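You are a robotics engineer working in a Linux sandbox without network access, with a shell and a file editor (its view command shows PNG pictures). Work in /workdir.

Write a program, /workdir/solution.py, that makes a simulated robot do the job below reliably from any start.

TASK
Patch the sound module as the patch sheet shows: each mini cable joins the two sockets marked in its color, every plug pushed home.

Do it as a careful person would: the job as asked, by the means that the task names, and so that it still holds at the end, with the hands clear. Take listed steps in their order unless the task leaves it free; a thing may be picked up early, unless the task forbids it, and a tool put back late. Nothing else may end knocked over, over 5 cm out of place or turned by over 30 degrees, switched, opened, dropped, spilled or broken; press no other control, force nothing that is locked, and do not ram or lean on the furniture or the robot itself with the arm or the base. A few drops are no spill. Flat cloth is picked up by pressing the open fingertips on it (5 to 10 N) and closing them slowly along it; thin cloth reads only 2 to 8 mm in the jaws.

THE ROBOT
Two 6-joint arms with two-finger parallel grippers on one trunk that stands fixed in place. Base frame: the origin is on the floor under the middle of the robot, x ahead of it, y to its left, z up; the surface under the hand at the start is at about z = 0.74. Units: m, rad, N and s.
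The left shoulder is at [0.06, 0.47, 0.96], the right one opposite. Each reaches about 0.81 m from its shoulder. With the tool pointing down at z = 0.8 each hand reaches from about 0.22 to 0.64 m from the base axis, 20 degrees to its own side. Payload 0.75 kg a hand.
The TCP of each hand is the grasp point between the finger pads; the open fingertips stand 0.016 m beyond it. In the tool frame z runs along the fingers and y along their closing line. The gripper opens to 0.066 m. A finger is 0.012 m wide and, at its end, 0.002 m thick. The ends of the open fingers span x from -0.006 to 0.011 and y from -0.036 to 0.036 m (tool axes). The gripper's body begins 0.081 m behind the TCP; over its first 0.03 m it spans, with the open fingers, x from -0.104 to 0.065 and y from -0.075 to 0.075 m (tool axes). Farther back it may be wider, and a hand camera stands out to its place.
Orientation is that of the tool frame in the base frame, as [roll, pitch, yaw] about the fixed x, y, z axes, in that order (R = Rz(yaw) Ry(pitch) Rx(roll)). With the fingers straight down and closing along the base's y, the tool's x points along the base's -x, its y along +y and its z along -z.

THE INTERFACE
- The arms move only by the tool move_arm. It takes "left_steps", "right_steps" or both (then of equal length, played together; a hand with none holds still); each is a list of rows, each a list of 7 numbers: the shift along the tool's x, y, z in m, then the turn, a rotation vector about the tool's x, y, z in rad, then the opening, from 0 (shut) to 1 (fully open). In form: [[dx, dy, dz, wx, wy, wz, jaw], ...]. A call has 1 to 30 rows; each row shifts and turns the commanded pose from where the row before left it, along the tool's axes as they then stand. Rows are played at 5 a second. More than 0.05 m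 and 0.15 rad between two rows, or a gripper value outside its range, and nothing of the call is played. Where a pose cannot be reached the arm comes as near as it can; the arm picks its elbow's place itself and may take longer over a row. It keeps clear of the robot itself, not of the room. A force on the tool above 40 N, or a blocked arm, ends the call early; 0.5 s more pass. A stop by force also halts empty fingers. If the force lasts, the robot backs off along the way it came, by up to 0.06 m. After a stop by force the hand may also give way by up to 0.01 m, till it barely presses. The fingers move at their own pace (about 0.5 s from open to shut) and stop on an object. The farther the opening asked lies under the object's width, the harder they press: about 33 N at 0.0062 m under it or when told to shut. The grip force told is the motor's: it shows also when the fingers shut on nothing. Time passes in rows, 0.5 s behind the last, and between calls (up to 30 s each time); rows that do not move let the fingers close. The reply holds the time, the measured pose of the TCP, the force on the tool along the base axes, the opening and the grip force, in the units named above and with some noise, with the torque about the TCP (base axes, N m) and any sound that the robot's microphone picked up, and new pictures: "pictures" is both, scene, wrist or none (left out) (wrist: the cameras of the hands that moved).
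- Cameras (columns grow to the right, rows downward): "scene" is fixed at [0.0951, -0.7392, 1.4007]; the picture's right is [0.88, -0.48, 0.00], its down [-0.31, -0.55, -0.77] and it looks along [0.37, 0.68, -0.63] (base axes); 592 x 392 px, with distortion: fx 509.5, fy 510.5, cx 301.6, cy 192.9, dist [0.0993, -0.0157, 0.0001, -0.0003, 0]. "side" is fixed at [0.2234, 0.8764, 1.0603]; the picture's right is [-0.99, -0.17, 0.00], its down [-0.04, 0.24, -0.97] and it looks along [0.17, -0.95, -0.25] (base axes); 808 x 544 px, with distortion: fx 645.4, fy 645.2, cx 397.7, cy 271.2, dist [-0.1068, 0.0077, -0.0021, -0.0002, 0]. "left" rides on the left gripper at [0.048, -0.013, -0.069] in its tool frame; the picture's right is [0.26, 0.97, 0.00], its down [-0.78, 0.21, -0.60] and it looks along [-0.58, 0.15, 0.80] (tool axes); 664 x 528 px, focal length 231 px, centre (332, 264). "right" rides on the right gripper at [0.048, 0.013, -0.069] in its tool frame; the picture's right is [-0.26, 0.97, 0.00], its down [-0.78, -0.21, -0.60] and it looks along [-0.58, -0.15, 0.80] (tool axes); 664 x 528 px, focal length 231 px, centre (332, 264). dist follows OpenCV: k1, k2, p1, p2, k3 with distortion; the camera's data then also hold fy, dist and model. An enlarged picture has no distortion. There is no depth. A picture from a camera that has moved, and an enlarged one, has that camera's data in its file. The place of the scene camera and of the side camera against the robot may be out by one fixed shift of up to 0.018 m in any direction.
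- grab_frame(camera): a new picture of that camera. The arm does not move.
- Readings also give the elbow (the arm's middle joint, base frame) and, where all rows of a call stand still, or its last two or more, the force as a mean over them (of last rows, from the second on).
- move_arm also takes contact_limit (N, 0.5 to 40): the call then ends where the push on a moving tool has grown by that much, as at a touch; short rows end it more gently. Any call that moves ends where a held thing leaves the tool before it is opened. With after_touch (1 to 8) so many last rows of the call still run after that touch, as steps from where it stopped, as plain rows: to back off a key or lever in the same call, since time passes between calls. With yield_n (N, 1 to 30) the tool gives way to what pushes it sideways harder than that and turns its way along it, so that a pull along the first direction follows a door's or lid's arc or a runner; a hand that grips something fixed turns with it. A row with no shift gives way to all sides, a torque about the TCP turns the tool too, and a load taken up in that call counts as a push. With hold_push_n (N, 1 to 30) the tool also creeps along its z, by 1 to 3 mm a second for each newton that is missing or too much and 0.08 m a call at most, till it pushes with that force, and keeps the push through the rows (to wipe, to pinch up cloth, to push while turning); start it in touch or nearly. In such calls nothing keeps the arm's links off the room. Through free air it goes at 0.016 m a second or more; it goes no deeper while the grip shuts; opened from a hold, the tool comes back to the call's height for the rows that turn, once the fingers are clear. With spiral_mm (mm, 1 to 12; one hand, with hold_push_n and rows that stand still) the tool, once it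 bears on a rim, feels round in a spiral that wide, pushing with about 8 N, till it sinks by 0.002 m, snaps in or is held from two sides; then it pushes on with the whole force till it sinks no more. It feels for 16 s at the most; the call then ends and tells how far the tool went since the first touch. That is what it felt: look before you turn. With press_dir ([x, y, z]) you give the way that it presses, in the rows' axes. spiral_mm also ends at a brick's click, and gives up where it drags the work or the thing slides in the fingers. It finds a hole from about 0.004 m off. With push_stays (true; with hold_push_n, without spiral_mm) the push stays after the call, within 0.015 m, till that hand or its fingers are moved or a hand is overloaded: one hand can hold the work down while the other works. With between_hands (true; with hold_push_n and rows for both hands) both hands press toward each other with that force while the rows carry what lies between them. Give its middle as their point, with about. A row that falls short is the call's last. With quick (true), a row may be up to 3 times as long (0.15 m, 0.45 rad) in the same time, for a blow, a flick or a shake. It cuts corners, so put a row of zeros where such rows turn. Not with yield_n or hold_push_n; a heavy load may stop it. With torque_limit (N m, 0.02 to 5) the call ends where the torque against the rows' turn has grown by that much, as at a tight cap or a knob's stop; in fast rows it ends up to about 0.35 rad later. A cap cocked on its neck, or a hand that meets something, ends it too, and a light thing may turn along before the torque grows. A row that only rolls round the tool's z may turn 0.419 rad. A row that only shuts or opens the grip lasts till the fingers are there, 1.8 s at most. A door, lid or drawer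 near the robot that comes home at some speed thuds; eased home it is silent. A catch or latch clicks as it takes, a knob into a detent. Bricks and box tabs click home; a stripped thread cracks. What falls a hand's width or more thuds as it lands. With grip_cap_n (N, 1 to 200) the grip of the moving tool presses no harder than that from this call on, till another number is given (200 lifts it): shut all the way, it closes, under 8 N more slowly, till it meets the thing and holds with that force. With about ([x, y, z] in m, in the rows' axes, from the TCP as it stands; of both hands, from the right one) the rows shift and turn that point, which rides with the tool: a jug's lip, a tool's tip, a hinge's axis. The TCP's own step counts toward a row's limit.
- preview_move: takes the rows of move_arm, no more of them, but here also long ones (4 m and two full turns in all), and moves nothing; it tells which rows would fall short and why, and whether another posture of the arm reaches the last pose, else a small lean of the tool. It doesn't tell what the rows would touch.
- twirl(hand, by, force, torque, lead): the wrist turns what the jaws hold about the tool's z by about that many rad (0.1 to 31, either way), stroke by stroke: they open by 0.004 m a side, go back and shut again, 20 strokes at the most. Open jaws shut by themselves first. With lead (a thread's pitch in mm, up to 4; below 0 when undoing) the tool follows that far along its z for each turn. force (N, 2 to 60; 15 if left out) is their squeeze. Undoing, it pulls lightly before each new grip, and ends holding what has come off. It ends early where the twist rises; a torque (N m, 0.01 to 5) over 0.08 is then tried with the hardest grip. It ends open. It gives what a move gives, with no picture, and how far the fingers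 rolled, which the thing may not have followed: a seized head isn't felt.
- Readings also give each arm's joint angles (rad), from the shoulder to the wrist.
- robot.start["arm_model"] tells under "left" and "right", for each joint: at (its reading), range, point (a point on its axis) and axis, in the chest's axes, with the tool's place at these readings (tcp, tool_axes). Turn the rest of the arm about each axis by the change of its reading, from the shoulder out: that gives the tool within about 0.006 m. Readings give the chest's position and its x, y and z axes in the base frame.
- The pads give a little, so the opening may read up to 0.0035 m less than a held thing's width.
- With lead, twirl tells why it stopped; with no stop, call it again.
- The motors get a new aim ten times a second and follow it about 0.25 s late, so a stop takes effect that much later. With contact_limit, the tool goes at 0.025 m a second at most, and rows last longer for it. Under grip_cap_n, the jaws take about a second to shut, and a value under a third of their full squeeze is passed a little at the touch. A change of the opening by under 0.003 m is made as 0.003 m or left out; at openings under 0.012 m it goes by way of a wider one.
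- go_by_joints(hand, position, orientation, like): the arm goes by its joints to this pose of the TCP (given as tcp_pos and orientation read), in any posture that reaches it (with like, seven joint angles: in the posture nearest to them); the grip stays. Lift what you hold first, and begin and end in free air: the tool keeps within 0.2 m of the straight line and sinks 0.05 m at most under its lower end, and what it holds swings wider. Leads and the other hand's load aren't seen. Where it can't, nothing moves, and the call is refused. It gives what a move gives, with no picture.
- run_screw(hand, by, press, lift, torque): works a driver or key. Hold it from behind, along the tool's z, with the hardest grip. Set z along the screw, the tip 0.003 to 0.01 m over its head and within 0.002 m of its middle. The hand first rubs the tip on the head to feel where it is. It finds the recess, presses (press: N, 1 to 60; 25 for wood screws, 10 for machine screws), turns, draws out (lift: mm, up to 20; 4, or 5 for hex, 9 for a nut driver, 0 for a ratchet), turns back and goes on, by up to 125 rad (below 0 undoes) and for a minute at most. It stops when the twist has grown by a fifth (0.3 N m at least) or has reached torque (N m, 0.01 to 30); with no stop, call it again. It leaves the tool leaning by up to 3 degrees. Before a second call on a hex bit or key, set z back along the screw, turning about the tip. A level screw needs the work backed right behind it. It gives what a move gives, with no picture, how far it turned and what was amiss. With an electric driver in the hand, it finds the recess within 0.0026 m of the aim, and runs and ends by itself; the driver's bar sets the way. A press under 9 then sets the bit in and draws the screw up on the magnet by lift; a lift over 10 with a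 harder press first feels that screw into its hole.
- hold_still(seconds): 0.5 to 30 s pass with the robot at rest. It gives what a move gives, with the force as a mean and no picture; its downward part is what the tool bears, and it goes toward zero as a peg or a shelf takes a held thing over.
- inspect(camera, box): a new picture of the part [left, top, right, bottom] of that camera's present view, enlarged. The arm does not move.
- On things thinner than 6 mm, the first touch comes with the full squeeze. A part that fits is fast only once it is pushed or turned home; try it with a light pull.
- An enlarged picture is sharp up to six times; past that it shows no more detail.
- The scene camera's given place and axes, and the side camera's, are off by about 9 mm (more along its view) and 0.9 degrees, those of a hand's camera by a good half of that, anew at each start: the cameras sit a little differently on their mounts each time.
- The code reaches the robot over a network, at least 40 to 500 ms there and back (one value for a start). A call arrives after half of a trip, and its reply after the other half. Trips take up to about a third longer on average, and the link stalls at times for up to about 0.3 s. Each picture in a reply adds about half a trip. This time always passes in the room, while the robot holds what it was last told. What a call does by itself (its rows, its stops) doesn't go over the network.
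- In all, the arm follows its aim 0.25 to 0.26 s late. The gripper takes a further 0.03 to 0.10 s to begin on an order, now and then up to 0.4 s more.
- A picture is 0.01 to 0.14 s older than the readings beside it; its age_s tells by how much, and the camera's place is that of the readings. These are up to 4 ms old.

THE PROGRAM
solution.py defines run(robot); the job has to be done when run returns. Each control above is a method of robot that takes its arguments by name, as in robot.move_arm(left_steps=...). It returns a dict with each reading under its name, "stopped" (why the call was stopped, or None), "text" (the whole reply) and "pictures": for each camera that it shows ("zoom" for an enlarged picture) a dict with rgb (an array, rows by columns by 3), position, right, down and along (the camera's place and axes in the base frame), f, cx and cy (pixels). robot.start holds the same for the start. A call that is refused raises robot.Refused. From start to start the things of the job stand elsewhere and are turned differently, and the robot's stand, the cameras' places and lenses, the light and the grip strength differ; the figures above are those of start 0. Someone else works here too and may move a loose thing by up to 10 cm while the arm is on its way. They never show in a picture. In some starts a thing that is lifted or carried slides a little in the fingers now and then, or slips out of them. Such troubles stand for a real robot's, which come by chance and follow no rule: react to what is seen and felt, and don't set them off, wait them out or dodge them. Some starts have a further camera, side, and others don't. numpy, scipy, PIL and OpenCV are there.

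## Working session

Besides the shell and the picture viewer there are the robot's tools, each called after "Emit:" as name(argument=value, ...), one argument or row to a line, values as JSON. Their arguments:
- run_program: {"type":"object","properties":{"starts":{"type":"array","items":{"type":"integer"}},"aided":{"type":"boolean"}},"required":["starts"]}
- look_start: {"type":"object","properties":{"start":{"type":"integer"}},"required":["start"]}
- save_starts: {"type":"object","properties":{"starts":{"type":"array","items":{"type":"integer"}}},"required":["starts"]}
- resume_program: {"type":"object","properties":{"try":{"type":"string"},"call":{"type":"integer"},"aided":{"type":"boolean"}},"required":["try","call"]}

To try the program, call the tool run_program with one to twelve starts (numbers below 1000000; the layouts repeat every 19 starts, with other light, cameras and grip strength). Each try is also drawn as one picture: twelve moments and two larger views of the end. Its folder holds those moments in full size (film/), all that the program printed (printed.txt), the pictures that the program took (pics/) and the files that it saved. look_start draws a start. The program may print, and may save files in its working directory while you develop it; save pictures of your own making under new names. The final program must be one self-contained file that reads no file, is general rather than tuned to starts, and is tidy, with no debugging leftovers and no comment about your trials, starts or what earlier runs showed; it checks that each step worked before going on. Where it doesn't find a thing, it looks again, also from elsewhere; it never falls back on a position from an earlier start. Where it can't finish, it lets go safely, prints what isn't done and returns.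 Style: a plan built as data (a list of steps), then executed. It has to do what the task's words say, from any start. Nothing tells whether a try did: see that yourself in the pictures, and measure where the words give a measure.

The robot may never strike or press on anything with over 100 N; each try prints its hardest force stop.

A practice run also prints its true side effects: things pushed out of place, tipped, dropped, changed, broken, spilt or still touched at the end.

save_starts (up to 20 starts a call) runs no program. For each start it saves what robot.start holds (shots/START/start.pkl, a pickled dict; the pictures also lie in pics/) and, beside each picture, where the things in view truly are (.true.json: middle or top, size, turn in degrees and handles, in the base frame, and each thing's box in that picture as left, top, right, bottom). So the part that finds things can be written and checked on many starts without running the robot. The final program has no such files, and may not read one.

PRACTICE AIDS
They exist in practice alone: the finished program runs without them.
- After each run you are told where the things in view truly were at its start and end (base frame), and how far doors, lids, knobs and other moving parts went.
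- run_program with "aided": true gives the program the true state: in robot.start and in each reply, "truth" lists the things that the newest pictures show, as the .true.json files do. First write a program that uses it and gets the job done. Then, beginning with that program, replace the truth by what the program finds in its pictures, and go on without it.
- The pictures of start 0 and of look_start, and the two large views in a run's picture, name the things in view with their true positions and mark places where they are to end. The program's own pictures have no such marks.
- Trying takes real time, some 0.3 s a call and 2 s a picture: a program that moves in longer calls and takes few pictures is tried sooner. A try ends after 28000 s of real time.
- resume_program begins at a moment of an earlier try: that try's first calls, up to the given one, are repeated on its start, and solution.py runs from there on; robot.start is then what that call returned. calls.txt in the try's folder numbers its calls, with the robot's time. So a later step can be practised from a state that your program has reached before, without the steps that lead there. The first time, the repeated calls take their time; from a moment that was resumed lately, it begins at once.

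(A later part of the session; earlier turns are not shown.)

```bash
cd /workdir; cat src/k_job.py src/l_run.py
```

```text
# -------------------------------------------------------------------- the job

Step = collections.namedtuple("Step", "subject action arguments", defaults=[()])
PATIENCE, TIME_LIMIT = 15, 2000


class Job:
    """Builds the plan from the present state of things, and anew after every trouble."""

    def __init__(self, robot):
        self.world = World()
        self.rig = Rig(robot, self.world)
        self.arms = self.rig.arms
        self.survey = Survey(self.rig)
        self.handling = Handling(self.rig, self.survey)
        self.patching = Patching(self.rig, self.handling)
        self.troubles = collections.Counter()
        self.mishaps = Trouble, robot.Refused, ValueError, cv2.error  # the last two come of fits that degenerate

    def cable_steps(self, colour):
        """The steps that are left for one cable."""
        handling, patching = self.handling, self.patching
        ends = patching.open_ends(colour)
        loose = [end for end in ends if end.socket not in self.world.entered]
        held = any(arm.grip.colour == colour for arm in self.rig.holders())
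        steps = [Step(colour, patching.plug_in, [colour])] * (len(ends) - len(loose))
        if len(loose) == 2:
            if not held:
                steps += [Step(colour, handling.pick_up, [colour])]
            if not (held and all(map(patching.ready, loose))):
                steps += [Step(colour, patching.take_ends, [colour])]
        elif loose and not (held and patching.ready(*loose)):
            steps += [Step(colour, handling.put_down)] * held + [Step(colour, patching.pick_last, [colour])]
        return steps + [Step(colour, patching.plug_in, [colour])] * len(loose)

    def plan(self):
        """The steps that are left; what has given too much trouble is left out."""
        if not self.patching.order:
            steps = [Step("survey", action) for action in
                     (self.survey.find_module, self.survey.read_sheet, self.survey.find_cables, self.patching.choose_order)]
        else:
            steps = [step for colour in self.patching.order for step in self.cable_steps(colour)]
            steps += [Step("check", self.patching.look_over)] * (self.patching.looked_over != self.world.seated)
        return [step for step in steps if self.troubles[step.subject] < PATIENCE and self.rig.time < TIME_LIMIT]

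    def recover(self, subject, trouble):
        """Get the hands clear of whatever went wrong, and see what they still hold; now and then, begin the cable anew."""
        if isinstance(trouble, HeldUp) and [arm.grip.socket for arm in self.rig.holders()] == [None, None]:
            # The cable between the hands has caught on one of them.
            self.handling.let_go(min(self.arms, key=lambda arm: arm.pose[2, 3]))
        for arm in self.arms:
            low = arm.pose[2, 3] < PANEL_Z + 0.07
            if arm.grip and arm.grip.socket in self.world.seated:
                arm.grip = None
            if arm.grip and not arm.grip.socket:
                if low:
                    self.rig.straight(arm, shift(0.04 * Z) @ arm.pose, pace=0.35)
                self.rig.set_jaw(arm, 0, grip_cap_n=200)
                self.handling.see_grip(arm)
            elif not arm.grip and (low or arm.jaw == 0 or self.rig.other(arm).grip):
                self.rig.set_jaw(arm, np.clip(NARROW, arm.opening, arm.opening + 0.013), grip_cap_n=200)
                self.rig.withdraw(arm, 0.06)
        count = self.troubles[subject]
        if count >= PATIENCE or (count % 4 == 0 and subject not in self.world.entered.values()):
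            self.handling.put_down()
        if self.patching.order and not self.rig.holders():
            self.survey.check_module()

    def perform(self, steps):
        """Carry steps out till one goes wrong."""
        for step in steps:
            self.rig.whim = 0.3 * min(self.troubles[step.subject], 4)
            try:
                step.action(*step.arguments)
            except self.mishaps as trouble:
                print(f"{step.subject}: {trouble}")
                isinstance(trouble, Trouble) or tb()  # DEV
                self.troubles[step.subject] += 1
                for _ in range(3):
                    with contextlib.suppress(*self.mishaps):
                        return self.recover(step.subject, trouble)
                return

    def finish(self):
        """Let go of everything, park the hands and tell what is not done."""
        self.perform([Step("parking", self.handling.put_down)])
        for arm in self.arms:
            arm.grip, arm.jaw = None, 1.0
        self.perform([Step("parking", self.rig.route, ({arm: arm.home for arm in self.arms},))])
        if not self.world.wiring:
            print("Not done: the module and its patch sheet could not be made out.")
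        for colour, sockets in self.world.wiring.items():
            if not all(socket in self.world.seated for socket in sockets):
                print(f"Not done: the {colour} cable is not patched.")


def run(robot):
    job = Job(robot)
    while plan := job.plan():
        job.perform(plan)
    job.finish()
```

```bash
cd /workdir; cat src/j_socket.py
```

```text
# ---------------------------------------------------------------- plugging in

End = collections.namedtuple("End", "arm socket hold cost")
# The pin's tip hovers over the panel; depths at which it is in the mouth, surely inside, at the spring, and home.
HOVER, IN_MOUTH, INSIDE, AT_SPRING, HOME = 0.009, 0.0008, 0.004, 0.008, 0.0137
OVERLOOK = shift((-0.055, 0, 0.08))
PUSHING_SHOULDER = 1.08  # a shoulder that is lowered farther has too little travel left for a push
# How far beyond the hole to aim, try after try: a picture tells distances least well.
AIMS = np.array([-0.3, -0.3, -1.5, 0.9, -0.3, -2.7, 2.1]) / 1000
# Once the tip has landed, row by row: the further depth that is asked, and a wiggle of the hand's roll.
WIGGLE = np.transpose([np.linspace(0, 0.004, 9), 0.05 * np.sin(np.arange(9) * np.pi / 2)])
# Points of the room that a plug's barrel will take up over its socket, and how many of them make a cable that is in the way.
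BARREL_ROOM = np.array([(x, y, z) for x in range(-6, 7) for y in range(-6, 7) for z in range(2, 15) if np.hypot(x, y) < 6.2]) / 1000
IN_THE_WAY = 100


def stations(seats):
    """Where a hand passes that plugs in: at its seat, over it, and on its way back."""
    return np.array([seats, OVERLOOK @ seats, retracted(seats, 0.03), shift(0.07 * Z) @ retracted(seats, 0.03)])


def bareness(picture, panel, socket):
    """How much of the place of a socket's plug is in plain view and shows neither a plug nor a cable."""
    barrel = carry(panel, PANEL.dot(socket) + BARREL_ROOM / 2 + 0.008 * Z)
    pixels = picture.pixel(carry(inverse(picture.pose), barrel))
    return np.mean(picture.shows(pixels) & picture.clear(pixels) & ~covered(picture, barrel, COLOURS))


class Patching:
    """Puts a cable's pins into their sockets and pushes them home, while the other hand minds the other end."""

    def __init__(self, rig, handling):
        self.rig, self.handling, self.survey, self.world, self.arms = rig, handling, handling.survey, rig.world, rig.arms
        self.order = ()
        self.looked_over = None  # the sockets that were full when the patch was last looked over
        self.panel_seen = {}  # for each arm, the panel's pose as its camera last saw it
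        self.pushes = collections.Counter()  # for each arm and socket, how often that arm has set about pushing the plug home
        self.doubtful = set()  # the sockets whose plugs were not seen at the last look

    # ---- which hand, which socket

    def seats(self, arm, socket, held, standing=None):
        """Tool poses that have a held plug home in a socket, and their costs; other plugs are standing in some sockets."""
        headings = np.arange(-110, 111, 5) * DEG
        poses = upright(held, self.world.socket(socket), PIN, headings)
        joints, margins = arm.solve(stations(poses))
        standing = set(self.world.entered if standing is None else standing) - {socket}
        gaps = self.world.gaps(arm, joints, 0.02, self.world.boxes(standing)).min(0)
        # A push is commanded well below the seat, and the robot refuses commands near its own body.
        gaps = np.c_[gaps, self.world.gaps(arm, arm.solve(shift(-0.06 * Z) @ poses)[0], 0.02, BODY)]
        sights = np.linspace((poses @ arm.mount)[:, :2, 3], self.world.socket(socket)[:2], 20)
        hidden = sum((1 - length(sights - self.world.socket(other)[:2]).min(0) / 0.018).clip(0) for other in standing)
        return poses, (2 * crowding(gaps, 0.025).sum(1) + 3 * cramp((margins.min(0) + 0.05) / 1.75) + 4 * hidden
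                       + 25 * (joints[0, :, 1] - PUSHING_SHOULDER).clip(0) + 0.5 * (headings - joints[0, :, 0]) ** 2 + 0.3 * headings ** 2)

    def end(self, arm, socket, standing=None):
        """A cable's end for one hand and one socket, with the best hold and that hold's cost."""
        return min((End(arm, socket, hold, self.seats(arm, socket, hold.plug(), standing)[1].min()) for hold in INSERTS),
                   key=lambda end: end.cost + 6 * end.hold.angle)

    def share_out(self, sockets, standing=None):
        """A cable's two ends: the left socket goes to the left hand."""
        return [self.end(arm, socket, standing) for arm, socket in zip(self.arms, sorted(sockets, key=lambda socket: socket[::-1]))]

    def open_ends(self, colour):
        """The ends of a cable that are not yet home. A last one stays with the hand that holds it, or goes to the handier one."""
        ends = [end for end in self.share_out(self.world.wiring[colour]) if end.socket not in self.world.seated]
        if len(ends) != 1:
            return ends
        holders = [arm for arm in self.rig.holders() if arm.grip.colour == colour]
        return [min((self.end(arm, ends[0].socket) for arm in holders or self.arms),
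                    key=lambda end: end.cost + 3 * self.pushes[end.arm, end.socket])]

    def choose_order(self):
        """Sort the cables from left to right and from the back, unless another order leaves the hands much more room."""
        wiring = self.world.wiring
        plain = sorted(wiring, key=lambda colour: max((column, -row) for row, column in wiring[colour]))

        @functools.cache
        def cost(colour, earlier):
            ends = self.share_out(wiring[colour], [socket for other in earlier for socket in wiring[other]])
            return sum(end.cost ** 2 for end in ends) + 4 * (colour != plain[len(earlier)])

        self.order = min(itertools.permutations(plain),
                         key=lambda order: sum(cost(colour, frozenset(order[:k])) for k, colour in enumerate(order)))
        print('   order', self.order)  # DEV

    def ready(self, end):
        """Whether a hand holds its plug so that it can put it into its socket; less will do once the other plug is home."""
        arm, grip = end.arm, end.arm.grip
        if not grip:
            return False
        leeway = LEEWAY if self.world.seated.intersection(self.world.wiring[grip.colour]) else 1
        cost = self.seats(arm, end.socket, grip.plug @ shift((PIN - AT_SPRING) * Z))[1].min()
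        return grip.misfit(arm.side) < leeway and cost < leeway * (end.cost + 8)

    def take_ends(self, colour):
        """Pass the held cable between the hands till both are ready."""
        for _ in range(4):
            if all(map(self.ready, self.open_ends(colour))):
                self.handling.spread()
                for arm in self.arms:
                    self.handling.see_grip(arm)
            unready = [end for end in self.open_ends(colour) if not self.ready(end)]
            if not unready:
                return
            end = min(unready, key=lambda end: (bool(end.arm.grip), end.arm.pose[2, 3]))
            self.handling.take_hanging(end.arm, end.hold)
        raise Trouble("the plugs sit badly in the hands")

    def pick_last(self, colour):
        """Pick up the loose plug of a cable whose other plug is home."""
        (end,) = self.open_ends(colour)
        self.handling.pick(colour, lambda arm: min(self.end(arm, end.socket).cost, 8))
        if not self.ready(*self.open_ends(colour)):
            raise Trouble(f"the last {colour} plug sits badly in the hand")

    # ---- over the socket

    def seat_costs(self, end, standing=None):
        """Poses in which an end is nearly home as its hand holds it, or is to hold it, and their costs."""
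        arm, (poses, costs) = end.arm, self.seats(end.arm, end.socket, end.hold.plug(), standing)
        if not arm.grip:
            return poses, costs
        held = arm.grip.plug @ shift(max(0, PIN + 0.002 - clearance(arm.grip.plug, arm.side)) * Z)
        poses, held_costs = self.seats(arm, end.socket, held, standing)
        return poses, held_costs + (0 if arm.grip.firm(arm.side) else costs.clip(0, 20) / 2)

    def leaning(self, arm, socket, offsets, costs, further):
        """Joints that hold a plug at an offset from a socket, leaning away from the robot, so that the slack falls there."""
        which, headings, leans = combinations(np.arange(len(offsets)), np.arange(-90, 91, 15) * DEG, np.array([35, 25, 15, 0]) * DEG)
        turns = rotation(arm.side * level(offsets[which]) * leans[:, None])
        poses = frame(turns, self.world.socket(socket) + offsets[which]) @ upright(arm.grip.plug, np.zeros(3), PLUG_MIDDLE, headings)
        costs = costs[which] - 3 * leans + (headings + arm.side * 40 * DEG) ** 2
        return self.rig.cheapest(arm, poses, costs, "its place over the module", further=further)

    def waiting(self, arm, end, postures):
        """Joints that keep the cable's other end beside a hand that passes through these postures to plug its end in."""
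        bearings, rises = combinations(np.arange(60, 121, 15) * DEG, np.array([0.1, 0.125, 0.15]))
        offsets = about(Z, arm.side * bearings)[..., 0] * np.sqrt((CABLE_REACH - 0.015) ** 2 - rises[:, None] ** 2) + np.outer(rises + 0.02, Z)
        return self.leaning(arm, end.socket, offsets, abs(bearings - 85 * DEG) + 10 * rises,
                            lambda joints: 8 * crowding(gap_between((arm, end.arm), (joints, postures[:, None])).min(0), 0.06))

    def hover(self, end, sibling):
        """Bring a hand over its socket and find the panel; sibling is the socket for the cable's other end."""
        arm, other = end.arm, self.rig.other(end.arm)
        poses, costs = self.seat_costs(end)
        if costs.min() == np.inf:
            raise Trouble(f"the {arm.name} hand cannot reach its socket")
        postures = arm.solve(stations(poses[(costs + self.rig.whim * self.rig.chance.normal(size=len(costs))).argmin()]))[0]
        print('   hover', costs.min().round(2), postures[0].round(2))  # DEV
        arm.jaw = 0 if arm.grip else NARROW / FULL_OPENING
        goals = {arm: postures[1], other: self.waiting(other, end, postures) if other.grip else other.home}
        if arm.grip and sibling in self.world.seated:
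            offset = self.world.socket(end.socket) - self.world.socket(sibling) + 0.095 * Z
            over = self.leaning(arm, sibling, offset[None], np.zeros(1), lambda joints: abs(joints - postures[1]).max(1))
            self.rig.route({arm: over, other: goals.pop(other)})
        self.rig.route(goals)
        self.see_panel(arm, end.socket)

    def see_panel(self, arm, socket):
        """Find the panel afresh in a wide picture, if need be from farther back; notices when the module has been moved."""
        for spread in (0.05, 0.15):
            picture = self.rig.look(arm, self.world.socket(socket) + 0.02 * Z, 0.3 + spread)
            seen = self.survey.find_panel(picture, spread)
            if seen is not None:
                self.panel_seen[arm] = picture.pose @ seen
                print('   panel', ((self.panel_seen[arm] - self.world.panel)[:3, 3] * 1e3).round(1), PANEL.last[1], round(PANEL.last[2], 2))  # DEV
                if length(carry(self.panel_seen[arm], PANEL.dot(socket)) - self.world.socket(socket)) < 0.04:
                    return
                self.world.place_panel([levelled(picture.pose, seen)])
                raise Trouble("the module has moved")
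            print('   panel not seen')  # DEV
            self.rig.withdraw(arm, 0.05)
        raise Trouble("the panel was not seen")

    def at_socket(self, arm, socket):
        """The tool's pose relative to a socket, as the panel was last seen."""
        return inverse(self.panel_seen[arm] @ shift(PANEL.dot(socket))) @ arm.pose

    def see_socket(self, arm, socket, held):
        """A close picture of a socket and of a plug that is held so; the panel is found in it afresh."""
        dot, expected = PANEL.dot(socket), carry(self.panel_seen[arm], PANEL.dot(socket))
        for size, spread in ((0.14, 0.015), (0.3, 0.02)):
            picture = self.rig.look(arm, (expected + carry(arm.pose, on_axis(held, 0.005))) / 2, size)
            seen = PANEL.find(picture, inverse(picture.pose) @ self.panel_seen[arm], spread)
            if seen is not None and length(carry(picture.pose @ seen, dot) - expected) < PANEL.pitch.min() / 2:
                self.panel_seen[arm] = picture.pose @ seen
                return picture
            print('   lost', seen is not None and (carry(picture.pose @ seen, dot) - expected).round(3), PANEL.last[1:])  # DEV
        raise Trouble("the panel was lost from sight")

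    def pin(self, arm, socket):
        """The held plug's frame relative to its socket, as both were last seen."""
        return self.at_socket(arm, socket) @ arm.grip.plug

    def see_pin(self, arm, socket):
        """Measure the socket and the grip anew while the pin's tip is in the open; gives the picture."""
        picture = self.see_socket(arm, socket, arm.grip.plug)
        if not fit_grip(arm, picture):
            fit_grip(arm, self.handling.look_at_grip(arm))
        p = self.pin(arm, socket); print('   pin', (p[:3, 3] * 1e3).round(1), np.degrees(p[:2, 2]).round(1), PANEL.last[1], round(PANEL.last[2], 2), arm.force, len(arm.grip.ranges))  # DEV
        return picture

    def see_standing(self, arm, socket, colour, held, expected):
        """How deep the plug that should stand in a socket is in it, by the line of sight to its rim.

        It is 0 if the socket shows no plug, and as expected if cables hide the plug's outline.
        """
        picture = self.see_socket(arm, socket, held)
        camera = self.at_socket(arm, socket) @ arm.mount
        ranges = np.array([0.002 * X, 0.002 * Y, 0.008 * Z, 0.15 * X, 0.15 * Y]) @ camera[:3, :3]
        plug, merit = fit_plug(picture, picture.likeness(colour), inverse(camera) @ plug_frame(np.zeros(3), -Z, AT_SPRING), ranges, False)
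        plug, eye = camera @ plug, camera[:3, 3]
        sight = near_rim(plug, eye) - eye
        depth = PIN - eye[2] - sight[2] * (length(eye[:2]) - BARREL_RADIUS) / length(sight[:2])
        print('   standing', round(merit, 2), (plug[:3, 3] * 1e3).round(1), np.degrees(plug[:2, 2]).round(1), 'rim', round(depth * 1e3, 1), 'held', ((self.at_socket(arm, socket) @ held)[:3, 3] * 1e3).round(1), arm.force)  # DEV
        if merit > 0.65 and length(on_axis(plug, PIN)[:2]) < 0.006 and length(plug[:2, 2]) < 20 * DEG:
            return depth
        print('   unsure', bareness(picture, self.panel_seen[arm], socket).round(2), expected)  # DEV
        return expected if bareness(picture, self.panel_seen[arm], socket) < 0.6 else 0

    def bring(self, arm, socket, held, height):
        """Move the hand so that a plug which is held so stands square, with its tip at a height over the socket."""
        plug, way = arm.pose @ held, height * Z - (self.at_socket(arm, socket) @ held)[:3, 3]
        turn = frame(aligning(plug[:3, 2], -self.panel_seen[arm][:3, 2]), plug[:3, 3] + self.world.panel[:3, :3] @ way)
        self.rig.straight(arm, turn @ shift(-plug[:3, 3]) @ arm.pose, pace=0.4)
        self.panel_seen[arm] = shift((self.world.panel - self.panel_seen[arm])[:3, :3] @ way) @ self.panel_seen[arm]

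    def line_up(self, arm, socket):
        """By sight, bring the pin's tip a little over the socket with the plug square to the panel.

        Gives those points of the barrel's room at which the first two pictures show one and the same cable.
        """
        colours, crossings = sorted(set(self.world.entered.values())), []
        for height in (0.03, HOVER, HOVER, HOVER):
            self.bring(arm, socket, arm.grip.plug, height)
            picture, room = self.see_pin(arm, socket), carry(self.panel_seen[arm], PANEL.dot(socket) + BARREL_ROOM)
            crossings.append(np.reshape([covered(picture, room, [colour]) for colour in colours], (-1, len(room))) > 0)
            if arm.grip.misfit(arm.side) > LEEWAY:
                self.handling.see_grip(arm)
            if arm.grip.misfit(arm.side) > LEEWAY:
                raise Trouble(f"the {arm.grip.colour} plug has shifted in the {arm.name} hand")
            pin = self.pin(arm, socket)
            if len(crossings) > 1 and length(pin[:3, 3] - HOVER * Z) < 0.005 and length(pin[:2, 2]) < 2.5 * DEG:
                break
        print('   crossing', (crossings[0] & crossings[1]).any(0).sum())  # DEV
        return BARREL_ROOM[(crossings[0] & crossings[1]).any(0)]

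    def clear_mouth(self, arm, socket):
        """Line up over the socket. A loop of cable that would get pinched under the plug is swept aside with the pin."""
        for height in (0.004, 0.0025):
            crossing = self.line_up(arm, socket)
            if len(crossing) < IN_THE_WAY / (6 if any(self.pushes[hand, socket] for hand in self.arms) else 1):
                return
            # The points fill a plane of sight; the cable is pushed square to that, on the side where it meets the panel.
            normal = np.linalg.eigh(np.cov(crossing.T))[1][:, 0]
            way = level(normal) * np.copysign(1, normal @ (crossing.mean(0) - 0.002 * Z))
            print('   sweep', (crossing.mean(0) * 1e3).round(1), way.round(2), level((self.at_socket(arm, socket) @ arm.mount)[:3, 3]).round(2))  # DEV
            tips = np.outer((-0.008, -0.008, 0.008, 0.025, 0.025, 0.025), way) + np.outer((HOVER, height, height, height, height, 0.02), Z)
            poses = shift((tips - self.pin(arm, socket)[:3, 3]) @ self.world.panel[:3, :3].T) @ arm.pose
            self.rig.press(arm, np.repeat(poses, 2, 0), np.zeros(2 * len(poses)))
            self.see_pin(arm, socket)
        self.line_up(arm, socket)

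    # ---- into the socket

    def steering(self, arm):
        """Joint turns that move the pin's tip.

        First for a metre along each of the panel's axes, by the shoulder and the wrist; then for a metre down by
        the shoulder alone, and how far that takes the tip aside. The other joints rest, and so add no play.
        """
        tip, rear = ((arm.slopes(point) @ self.world.panel[:3, :3]).T for point in on_axis(arm.grip.plug, np.array([0, 0.003])))
        down = SHOULDER / -tip[2, 1]
        return np.linalg.pinv(np.vstack([tip * (SHOULDER + WRIST), (rear - tip) * WRIST]))[:, :3], down, tip @ down + Z

    def peck(self, arm, socket, aim, further):
        """Aim the tip with the wrist, land it with the shoulder alone, further down than seems needed, and wiggle it in."""
        for left in range(6, -1, -1):
            way = aim - self.pin(arm, socket)[:3, 3]
            steer, down, drift = self.steering(arm)
            turns = steer @ way
            height, miss = min(-way[2], turns[1] / down[1]), length((way + drift * way[2])[:2])
            print('      aim', ((way + drift * way[2])[:2] * 1e3).round(1), round(height * 1e3, 1), (turns * 1e3).round(1), arm.looseness[1].round(2))  # DEV
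            if not left or (miss < 0.0008 and height > 0.0035):
                break
            if height > 0.0035:
                self.rig.nudge(arm, np.outer((0.5, 1), turns * WRIST))
            else:  # up, and a little down again to take up the shoulder's play
                self.rig.nudge(arm, np.outer(height - HOVER - np.array([0.002, 0.002, 0]), down))
            self.see_pin(arm, socket)
        landing = down * (further - way[2])
        self.rig.nudge(arm, np.vstack([0.6 * landing, landing + WIGGLE @ (steer @ -Z, np.eye(6)[5])]), free=False)

    def drive(self, arm, socket, depth, force):
        """Push the pin toward a depth in its socket, with the fingers centred over that."""
        pin = self.pin(arm, socket)
        way = np.r_[-0.7 * on_axis(pin, 0.03)[:2].clip(-0.004, 0.004), min(0, -depth - pin[2, 3])]
        poses = shift(np.outer((0.4, 0.8, 1, 1, 1, 1, 1), self.world.panel[:3, :3] @ way)) @ arm.pose
        self.rig.press(arm, poses, force * np.array([0.25, 0.6, 1, 1, 1, 0.5, 0]))
        print('   drive', force, self.rig.snapped, (way * 1e3).round(1), arm.force)  # DEV

    def enter(self, end):
        """Get the pin into its socket, as far as it goes freely. Once it is hidden, the grip that was seen before counts."""
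        arm, socket, grip = end.arm, end.socket, end.arm.grip
        error, further, grip.landed, self.rig.snapped = np.zeros(3), 0.0015, False, False
        self.clear_mouth(arm, socket)
        for beyond in AIMS:
            sight = self.at_socket(arm, socket)[:3, :3] @ (grip.plug - arm.mount)[:3, 3]
            print('    try', beyond * 1e3, (error * 1e3).round(1), round(further * 1e3, 1))  # DEV
            self.peck(arm, socket, beyond * level(sight) + error, further)
            grip.landed = True
            depth, pin = self.see_standing(arm, socket, grip.colour, grip.plug, INSIDE), self.pin(arm, socket)
            if pin[2, 3] > -IN_MOUTH:
                # The tip rests on the panel, so its seen height shows how far its distance is misjudged; or it fell short.
                error = 0.7 * min(pin[2, 3], IN_MOUTH) * sight / sight[2]
                further = np.clip(further + pin[2, 3] - IN_MOUTH, 0.0015, 0.0075)
            elif length(pin[:2, 3]) < 0.0035 and (pin[2, 3] > -1.1 * INSIDE or length(on_axis(pin, 0.03)[:2]) > 0.0015):
                self.drive(arm, socket, AT_SPRING, 5)
                depth, pin = self.see_standing(arm, socket, grip.colour, grip.plug, INSIDE), self.pin(arm, socket)
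            if self.rig.snapped or (pin[2, 3] < -INSIDE and length(pin[:2, 3]) < 0.0045 and depth > INSIDE / 2):
                self.world.entered[socket], grip.socket = grip.colour, socket
                self.world.panel[:2, 3] += (carry(arm.pose, grip.plug[:3, 3]) - self.world.socket(socket))[:2] / 2
                return
            if length(pin[:2, 2]) > 5 * DEG or length(pin[:2, 3]) > 0.009 or pin[2, 3] < -INSIDE / 2:
                self.rig.straight(arm, shift(0.012 * Z) @ arm.pose, pace=0.3)
                self.line_up(arm, socket)
        grip.failures += 1
        grip.forget_sightings()
        raise Trouble(f"the {grip.colour} plug did not find its socket")

    def take_standing(self, end):
        """Grip a plug that stands in its socket; tells how deep it is. One that is missed twice running has fallen out."""
        arm, socket, held = end.arm, end.socket, end.hold.plug()
        colour, short = self.world.entered[socket], shift(0.022 * Z) @ held
        self.bring(arm, socket, short, -AT_SPRING)
        depth = self.see_standing(arm, socket, colour, short, AT_SPRING)
        if depth <= 0:
            if socket in self.doubtful:
                self.world.forget(socket)
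            self.doubtful ^= {socket}
            raise Trouble(f"the {colour} plug is not seen in its socket")
        self.doubtful.discard(socket)
        for _ in range(4):
            self.bring(arm, socket, held, -depth)
            self.see_socket(arm, socket, held)
            plug = inverse(self.at_socket(arm, socket)) @ plug_frame(np.zeros(3), -Z, depth)
            print('   regrip', ((on_axis(plug, 0.03) - on_axis(held, 0.03)) * 1e3).round(1))  # DEV
            if length(on_axis(plug, 0.03) - on_axis(held, 0.03)) < 0.0025:
                break
        self.handling.shut(arm, colour, end.hold)
        arm.grip.plug, arm.grip.socket = plug, socket
        return depth

    def held_depth(self, arm, least=INSIDE / 2):
        """How deep the held plug is in its socket. With less than the least it is lifted out, if it comes freely."""
        grip, socket, low = arm.grip, arm.grip.socket, arm.pose[2, 3]
        depth = self.see_standing(arm, socket, grip.colour, grip.plug, min(-self.pin(arm, socket)[2, 3], HOME - 0.002))
        if depth >= least:
            return depth
        self.rig.straight(arm, shift(0.018 * Z) @ arm.pose, pace=0.3)
        print('   lifted', round((arm.pose[2, 3] - low) * 1e3, 1))  # DEV
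        if arm.pose[2, 3] < low + 0.007:
            self.rig.set_jaw(arm, 0)
            return AT_SPRING
        grip.socket = None
        self.world.forget(socket)
        raise Trouble(f"the {grip.colour} plug is not in its socket")

    def leave_standing(self, arm):
        """Let go of an entered plug, once it is deep enough to stand by itself."""
        depth = -self.pin(arm, arm.grip.socket)[2, 3]
        for force, least in ((5, 0), (9, 0.85 * INSIDE)):
            if depth < 1.5 * INSIDE:
                self.drive(arm, arm.grip.socket, AT_SPRING, force)
                depth = self.held_depth(arm, least)
        self.handling.let_go(arm)

    def pull_out(self, arm):
        """Tug the held plug straight up till it is out, and relax after each tug."""
        for force in (24, 24, 27, 27):
            poses = shift(np.outer(np.linspace(0.002, 0.008, 6), Z)) @ arm.pose
            self.rig.press(arm, poses, -force * np.array([0.3, 0.6, 0.8, 1, 1, 1]))
            self.rig.set_jaw(arm, 0)
            print('   pulled', arm.force)  # DEV
            self.held_depth(arm, 1.5 * INSIDE)
        self.handling.let_go(arm)

    def snaps_in(self, end):
        """Push the entered plug harder and harder, gripping it anew between the pushes; tells whether it is home.

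        It is so once it is heard to snap in, or is seen fully down both in the grip and standing free.
        """
        arm, depth = end.arm, 0
        for force in (30, 34, 37, None):
            if not arm.grip and min(depth, self.take_standing(end)) > HOME:
                return True
            if force and not self.rig.snapped:
                self.drive(arm, end.socket, PIN, force)
            if self.rig.snapped or not force:
                return self.rig.snapped
            depth = self.held_depth(arm)
            if depth > 1.5 * INSIDE:
                self.handling.let_go(arm)

    def press_down(self, arm, socket):
        """A plug snaps in a little before it is fully down: push on till both its rim and the hand show that it is."""
        for force in (34, 37):
            depth = self.see_standing(arm, socket, arm.grip.colour, arm.grip.plug, PIN)
            if -self.pin(arm, socket)[2, 3] > PIN + (0.0003 if depth > HOME else 0.0035):
                return
            self.drive(arm, socket, PIN + 0.001, force)
        self.see_standing(arm, socket, arm.grip.colour, arm.grip.plug, PIN)  # DEV

    def push_home(self, end):
        """Push the entered plug home and let go of it. One that keeps jamming has a cable under it, and is pulled out."""
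        arm, socket = end.arm, end.socket
        colour = self.world.entered[socket]
        self.pushes[arm, socket] += 1
        if arm.grip and not arm.grip.firm(arm.side):
            self.leave_standing(arm)
        if not self.snaps_in(end):
            self.pull_out(arm)
            raise Trouble(f"the {colour} plug is jammed")
        self.world.seated.add(socket)
        self.rig.snapped = False
        self.press_down(arm, socket)
        self.handling.let_go(arm)
        self.rig.withdraw(arm, 0.03)
        self.rig.straight(arm, shift(0.07 * Z) @ arm.pose)

    def plug_in(self, colour):
        """Plug in one more end of a cable: one that is under way, or else the more awkward one."""
        sockets = self.world.wiring[colour]

        def urgency(end):
            misfit = end.arm.grip.misfit(end.arm.side) if end.arm.grip else 0
            return end.socket in self.world.entered, self.seat_costs(end, [*self.world.entered, *sockets])[1].min() + 4 * misfit

        end = max(self.open_ends(colour), key=urgency)
        if not (end.arm.grip and end.arm.grip.socket):
            self.hover(end, sockets[1 - sockets.index(end.socket)])
        if end.socket not in self.world.entered:
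            self.enter(end)
        self.push_home(end)

    def look_over(self):
        """Look at the patch with both hands: a socket that both see bare has lost its plug again."""
        bare = set(self.world.seated)
        for picture, seen in self.survey.overviews(0.05):
            print('   over', seen is not None and [float(bareness(picture, picture.pose @ seen, s).round(2)) for s in sorted(self.world.seated)], PANEL.last[1:])  # DEV
            bare = {socket for socket in bare if seen is not None and bareness(picture, picture.pose @ seen, socket) > 0.9}
        for socket in bare:
            self.world.forget(socket)
        self.looked_over = set(self.world.seated)
```

```bash
cd /workdir; cat src/a_geometry.py src/b_arm.py src/f_world.py
```

```text
import collections
import contextlib
import functools
import itertools
import re

import cv2
import numpy as np
from scipy.spatial.transform import Rotation

HANDS = ("left", "right")
OTHER = {"left": "right", "right": "left"}
SIDE = {"left": 1, "right": -1}
X, Y, Z = np.eye(3)
DEG = np.pi / 180


class Trouble(Exception):
    """A step did not have its effect."""


class HeldUp(Trouble):
    """Something kept an arm from its goal."""


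# ------------------------------------------------------------------ geometry

def length(v):
    return np.linalg.norm(v, axis=-1)


def unit(v):
    return v / np.maximum(length(v), 1e-12)[..., None]


def frame(rotation=np.eye(3), position=(0, 0, 0)):
    """A 4 x 4 pose, or a stack of them."""
    stack = np.broadcast_shapes(np.shape(rotation)[:-2], np.shape(position)[:-1])
    pose = np.zeros(stack + (4, 4))
    pose[..., :3, :3], pose[..., :3, 3], pose[..., 3, 3] = rotation, position, 1
    return pose


def shift(vector):
    return frame(position=vector)


def inverse(pose):
    return np.linalg.inv(pose)


def carry(pose, points):
    """Points given in a frame, expressed in that frame's parent."""
    return np.asarray(points) @ pose[:3, :3].T + pose[:3, 3]


def rotation(vector):
    vector = np.asarray(vector, float)
    matrices = Rotation.from_rotvec(vector.reshape(-1, 3)).as_matrix()
    return matrices.reshape(vector.shape + (3,))


def about(axis, angle):
    return rotation(np.multiply.outer(angle, axis))


def rotation_vector(pose):
    return Rotation.from_matrix(pose[..., :3, :3]).as_rotvec()


def aligning(a, b):
    """The smallest rotation that takes direction a to direction b."""
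    normal = np.cross(a, b) + 1e-9 * X
    return rotation(unit(normal) * np.arctan2(length(normal), np.dot(a, b)))


def blend(a, b, parts):
    """Poses at the given parts of the straight way from pose a to pose b."""
    turn = np.multiply.outer(parts, rotation_vector(inverse(a) @ b))
    way = np.multiply.outer(parts, b[:3, 3] - a[:3, 3])
    return frame(a[:3, :3] @ rotation(turn), a[:3, 3] + way)


def attitude(heading, pitch, roll=0.0):
    """Tool axes: fingers raised from straight down by pitch, toward heading."""
    return about(Z, heading) @ about(Y, np.pi - pitch) @ about(Z, roll)


def combinations(*choices):
    """One flat array for each list of choices, covering all their combinations."""
    return [grid.ravel() for grid in np.meshgrid(*choices, indexing="ij")]


def retracted(pose, distance):
    return pose @ shift(-distance * Z)


def level(direction):
    return unit(direction * (1, 1, 0))


# ---------------------------------------------------------------------- arms

UPPER_ARM, FOREARM, HAND = np.hypot(0.3, 0.06), 0.3, 0.2
ELBOW_OFFSET = np.arctan2(0.06, 0.3)
# Working ranges: the elbow and the wrist stay bent, away from their singularities.
JOINT_LOW = np.array([-2.6, -1.5, ELBOW_OFFSET + 0.3, -2.95, 0.25, -2.95])
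JOINT_HIGH = np.array([2.6, 1.17, 2.9, 2.95, 2.1, 2.95])
# How far friction lets each joint rest behind its command, and how that grows with each metre of reach.
JOINT_PLAY = np.array([0.0025, 0.0085, 0.0075, 0.003, 0.004, 0.003])
LOAD_PLAY = np.array([0, 0.023, 0, 0, 0, 0])
JOINT_STIFFNESS = np.array([160, 215, 440, 52, 110, 50])
SHOULDER, WRIST = np.array([0, 1, 0, 0, 0, 0]), np.array([0, 0, 0, 1, 1, 1])
FULL_OPENING = 0.066
FINGER_END, FINGER_MIDDLE = 0.016, 0.0045
BODY_SPHERES = 10


def hand_spheres(side, opening):
    """Spheres (x, y, z, radius) that cover a hand, in its tool frame: first its body, then its fingers."""
    spheres = [(0, 0, -0.14, 0.04), (0, 0, -0.19, 0.036),
               (0.054, -0.014 * side, -0.078, 0.016), (0.036, -0.013 * side, -0.092, 0.012),
               (-0.087, 0, -0.116, 0.026), (-0.05, 0, -0.118, 0.022)]
    spheres += [(0, y, -0.103, 0.027) for y in (-0.052, -0.018, 0.018, 0.052)]
    for z, radius in ((0.012, 0.004), (0.002, 0.007), (-0.012, 0.011), (-0.032, 0.017), (-0.058, 0.023)):
        aside = opening / 2 + 0.7 * radius - 0.002
        spheres += [(FINGER_MIDDLE, sign * aside, z, radius) for sign in (-1, 1)]
    return np.array(spheres)


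class Arm:
    """One arm's kinematics and its latest readings."""

    def __init__(self, name, start):
        self.name, self.side = name, SIDE[name]
        self.shoulder = np.array(start["chest position"]) + (0.06, 0.47 * self.side, 0)
        self.lead, self.looseness = np.zeros(6), np.ones(6)
        self.jaw = 1.0
        self.grip = None
        self.read(start)
        self.lens = Picture(start["pictures"][name])
        self.mount, self.tint = inverse(self.pose) @ self.lens.pose, 0.0
        self.home = self.solve(frame(attitude(-0.5 * self.side, 25 * DEG), (0.3, 0.24 * self.side, 1.1)))[0]

    def read(self, reply):
        turn = Rotation.from_euler("xyz", reply[self.name + "_orientation"])
        self.pose = frame(turn.as_matrix(), reply[self.name + "_tcp_pos"])
        self.joints = self.solve(self.pose)[0]
        self.opening = reply[self.name + "_opening"]
        self.force = np.array(reply[self.name + "_wrist_force"])  # DEV

    def links(self, joints):
        """The tool's pose and the elbow's place for joint angles."""
        q = np.moveaxis(joints, -1, 0)
        waist = about(Z, q[0])
        upper, fore = waist @ about(Y, q[1] + ELBOW_OFFSET), waist @ about(Y, q[1] + q[2])
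        tool = fore @ about(Z, q[3]) @ about(Y, q[4]) @ about(Z, q[5])
        elbow = self.shoulder + UPPER_ARM * upper[..., 2]
        return frame(tool, elbow + FOREARM * fore[..., 2] + HAND * tool[..., 2]), elbow

    def solve(self, pose):
        """Joint angles for a tool pose, and their least margin (negative: out of reach)."""
        wrist = pose[..., :3, 3] - HAND * pose[..., :3, 2] - self.shoulder
        cosine = (length(wrist) ** 2 - UPPER_ARM ** 2 - FOREARM ** 2) / (2 * UPPER_ARM * FOREARM)
        bend = np.arccos(np.clip(cosine, -1, 1))
        waist = np.arctan2(wrist[..., 1], wrist[..., 0])
        lean = (np.arctan2(length(wrist[..., :2]), wrist[..., 2])
                - np.arctan2(FOREARM * np.sin(bend), UPPER_ARM + FOREARM * np.cos(bend)))
        w = about(Y, -lean - bend) @ about(Z, -waist) @ pose[..., :3, :3]
        joints = np.stack([waist, lean - ELBOW_OFFSET, bend + ELBOW_OFFSET,
                           np.arctan2(w[..., 1, 2], w[..., 0, 2]),
                           np.arccos(np.clip(w[..., 2, 2], -1, 1)),
                           np.arctan2(w[..., 2, 1], -w[..., 2, 0])], -1)
        return joints, np.minimum(joints - JOINT_LOW, JOINT_HIGH - joints).min(-1)

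    def spheres(self, joints, opening=None):
        """Centres and radii of spheres that cover the hand and the arm."""
        pose, elbow = self.links(joints)
        hand = hand_spheres(self.side, self.opening if opening is None else opening)
        centres = hand[:, :3] @ np.swapaxes(pose[..., :3, :3], -1, -2) + pose[..., None, :3, 3]
        wrist = pose[..., :3, 3] - HAND * pose[..., :3, 2]
        arm = [wrist + (elbow - wrist) * part for part in (0.2, 0.4, 0.6, 0.8, 1)]
        return np.concatenate([centres, np.stack(arm, -2)], -2), np.r_[hand[:, 3], [0.04] * len(arm)]

    def play(self, joints):
        reach = UPPER_ARM * np.sin(joints[1] + ELBOW_OFFSET) + FOREARM * np.sin(joints[1] + joints[2])
        return (JOINT_PLAY + LOAD_PLAY * reach) * self.looseness

    def aims(self, track):
        """Joint commands for a track, from the present one on: each joint is led by its play."""
        aims, lead = [self.joints + self.lead], self.lead
        for before, joints in zip([self.joints, *track], track):
            lead = np.clip(lead + 10 * (joints - before), -self.play(joints), self.play(joints))
            aims.append(joints + lead)
        return np.array(aims)

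    def follow(self, before, aims):
        """Tell from where a free move has ended how far each joint's command now leads it."""
        errors, play, joints = np.linspace(-0.05, 0.05, 101)[:, None], self.play(self.joints), before
        moved, leads = self.joints - before, (aims[0] - before, aims[-1] - self.joints)
        if 0.004 < abs(moved[1]) < 0.3 and leads[0][1] * np.sign(moved[1]) < -0.8 * play[1] and leads[1][1] * moved[1] > 0:
            # The shoulder has turned back, which shows how much play it has.
            ratio = abs(leads[1] - leads[0])[1] / (2 * play[1])
            self.looseness[1] = np.clip(self.looseness[1] * np.clip(ratio, 0.7, 1.3) ** 0.3, 0.7, 1.2)
        for aim in aims:
            joints = np.clip(joints, aim + errors - play, aim + errors + play)
        best = ((abs(joints - self.joints) - 0.002).clip(0) + 0.3 * abs(errors)).argmin(0)
        self.lead = aims[-1] + errors[best, 0] - self.joints

    def slopes(self, point):
        """How a point of the tool, given in its frame, moves with each joint: one row a joint."""
        places = self.links(self.joints + 1e-6 * np.eye(7, 6))[0][:, :3] @ (*point, 1)
        return (places[:6] - places[6]) / 1e-6

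    def give(self, force):
        """How far the joints give way when the tool exerts a force."""
        return self.slopes((0, 0, 0)) @ force / JOINT_STIFFNESS

    def steps(self, track):
        """Shifts and turns, in the tool's axes, from each pose of a joint track to the next."""
        poses = self.links(track)[0]
        steps = inverse(poses[:-1]) @ poses[1:]
        return np.c_[steps[:, :3, 3], rotation_vector(steps)]



# ------------------------------------------------------------------ obstacles

# The robot's deck and the arms' bases, as poses and half sizes.
BODY = [(shift((0, 0, 0.735)), (0.17, 0.65, 0.1))] + [(shift((0.06, y, 0.92)), (0.08, 0.08, 0.09)) for y in (-0.47, 0.47)]
MODULE_MIDDLE, MODULE_HALF = np.array([(-0.009, 0, -0.025), (0.092, 0.166, 0.025)])


class World:
    """What is known of the room: boxes for the arms to keep clear of."""

    def __init__(self):
        self.panel = self.sheet = None
        self.wiring = {}  # for each colour, the two sockets that it is to join
        self.entered = {}  # for each socket that has a pin in it, the plug's colour
        self.seated = set()  # the sockets whose plugs are pushed home
        self.hanging = None  # a box round the cable that hangs from a hand, while the other one is after it

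    def place_panel(self, sightings):
        turn = np.mean([rotation_vector(panel)[2] for panel in sightings])
        self.panel = frame(about(Z, turn), [*np.mean(sightings, 0)[:2, 3], PANEL_Z])

    def forget(self, socket):
        """Note that a socket is empty again."""
        del self.entered[socket]
        self.seated.discard(socket)

    def socket(self, socket):
        return carry(self.panel, PANEL.dot(socket))

    def over_module(self, places, margin):
        return (abs(carry(inverse(self.panel), places)[..., :2] - MODULE_MIDDLE[:2]) < MODULE_HALF[:2] + margin).all(-1)

    def plug_box(self, socket):
        return frame(self.panel[:3, :3], self.socket(socket) + 0.024 * Z), (0.005, 0.005, 0.024)

    def boxes(self, standing=None):
        """Poses and half sizes: the table, the robot's body, the module, its plugs and the sheet."""
        boxes = [(shift((0.7, 0, TABLE_Z - 0.1)), (0.6, 1.5, 0.1))] + BODY
        if self.panel is not None:
            boxes += [(self.panel @ shift(MODULE_MIDDLE), MODULE_HALF),
                      (self.panel @ shift((0.052, 0.048, 0.009)), (0.011, 0.083, 0.009))]
            boxes += [self.plug_box(socket) for socket in (self.entered if standing is None else standing)]
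        if self.sheet is not None:
            half = (SHEET_TOP - SHEET_FOOT) / 2
            boxes.append((self.sheet @ shift((SHEET_FOOT + half, 0, -0.1)), (half + 0.01, SHEET_SIDE + 0.015, 0.11)))
        return boxes

    def gaps(self, arm, joints, opening=None, boxes=None):
        """For each posture, the arm's gap to each box (last axis); negative where they overlap."""
        centres, radii = arm.spheres(joints, opening)
        gaps = []
        for pose, half in boxes or self.boxes():
            beyond = abs((centres - pose[:3, 3]) @ pose[:3, :3]) - half
            gaps.append((length(beyond.clip(0)) + beyond.max(-1).clip(None, 0) - radii).min(-1))
        return np.stack(gaps, -1)


def box_along(a, b, radius):
    return frame(aligning(Z, unit(b - a)), (a + b) / 2), (radius, radius, length(b - a) / 2)


def crowding(gaps, room):
    """A cost that grows as gaps fall below room, and steeply where things overlap."""
    return (1 - gaps / room).clip(0) ** 2 + 300 * (-0.003 - gaps).clip(0)


def gap_between(arms, postures):
    """The least gap between the two arms, for each pair of postures."""
    (a, a_radii), (b, b_radii) = (arm.spheres(joints) for arm, joints in zip(arms, postures))
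    return (length(a[..., :, None, :] - b[..., None, :, :]) - a_radii[:, None] - b_radii).min((-1, -2))


def shortfall(gaps, wanted):
    """How far gaps along a way fall below what is wanted, or below what its two ends have."""
    return max(0, (np.minimum(wanted, np.minimum(gaps[0], gaps[-1])) - gaps).max())
```

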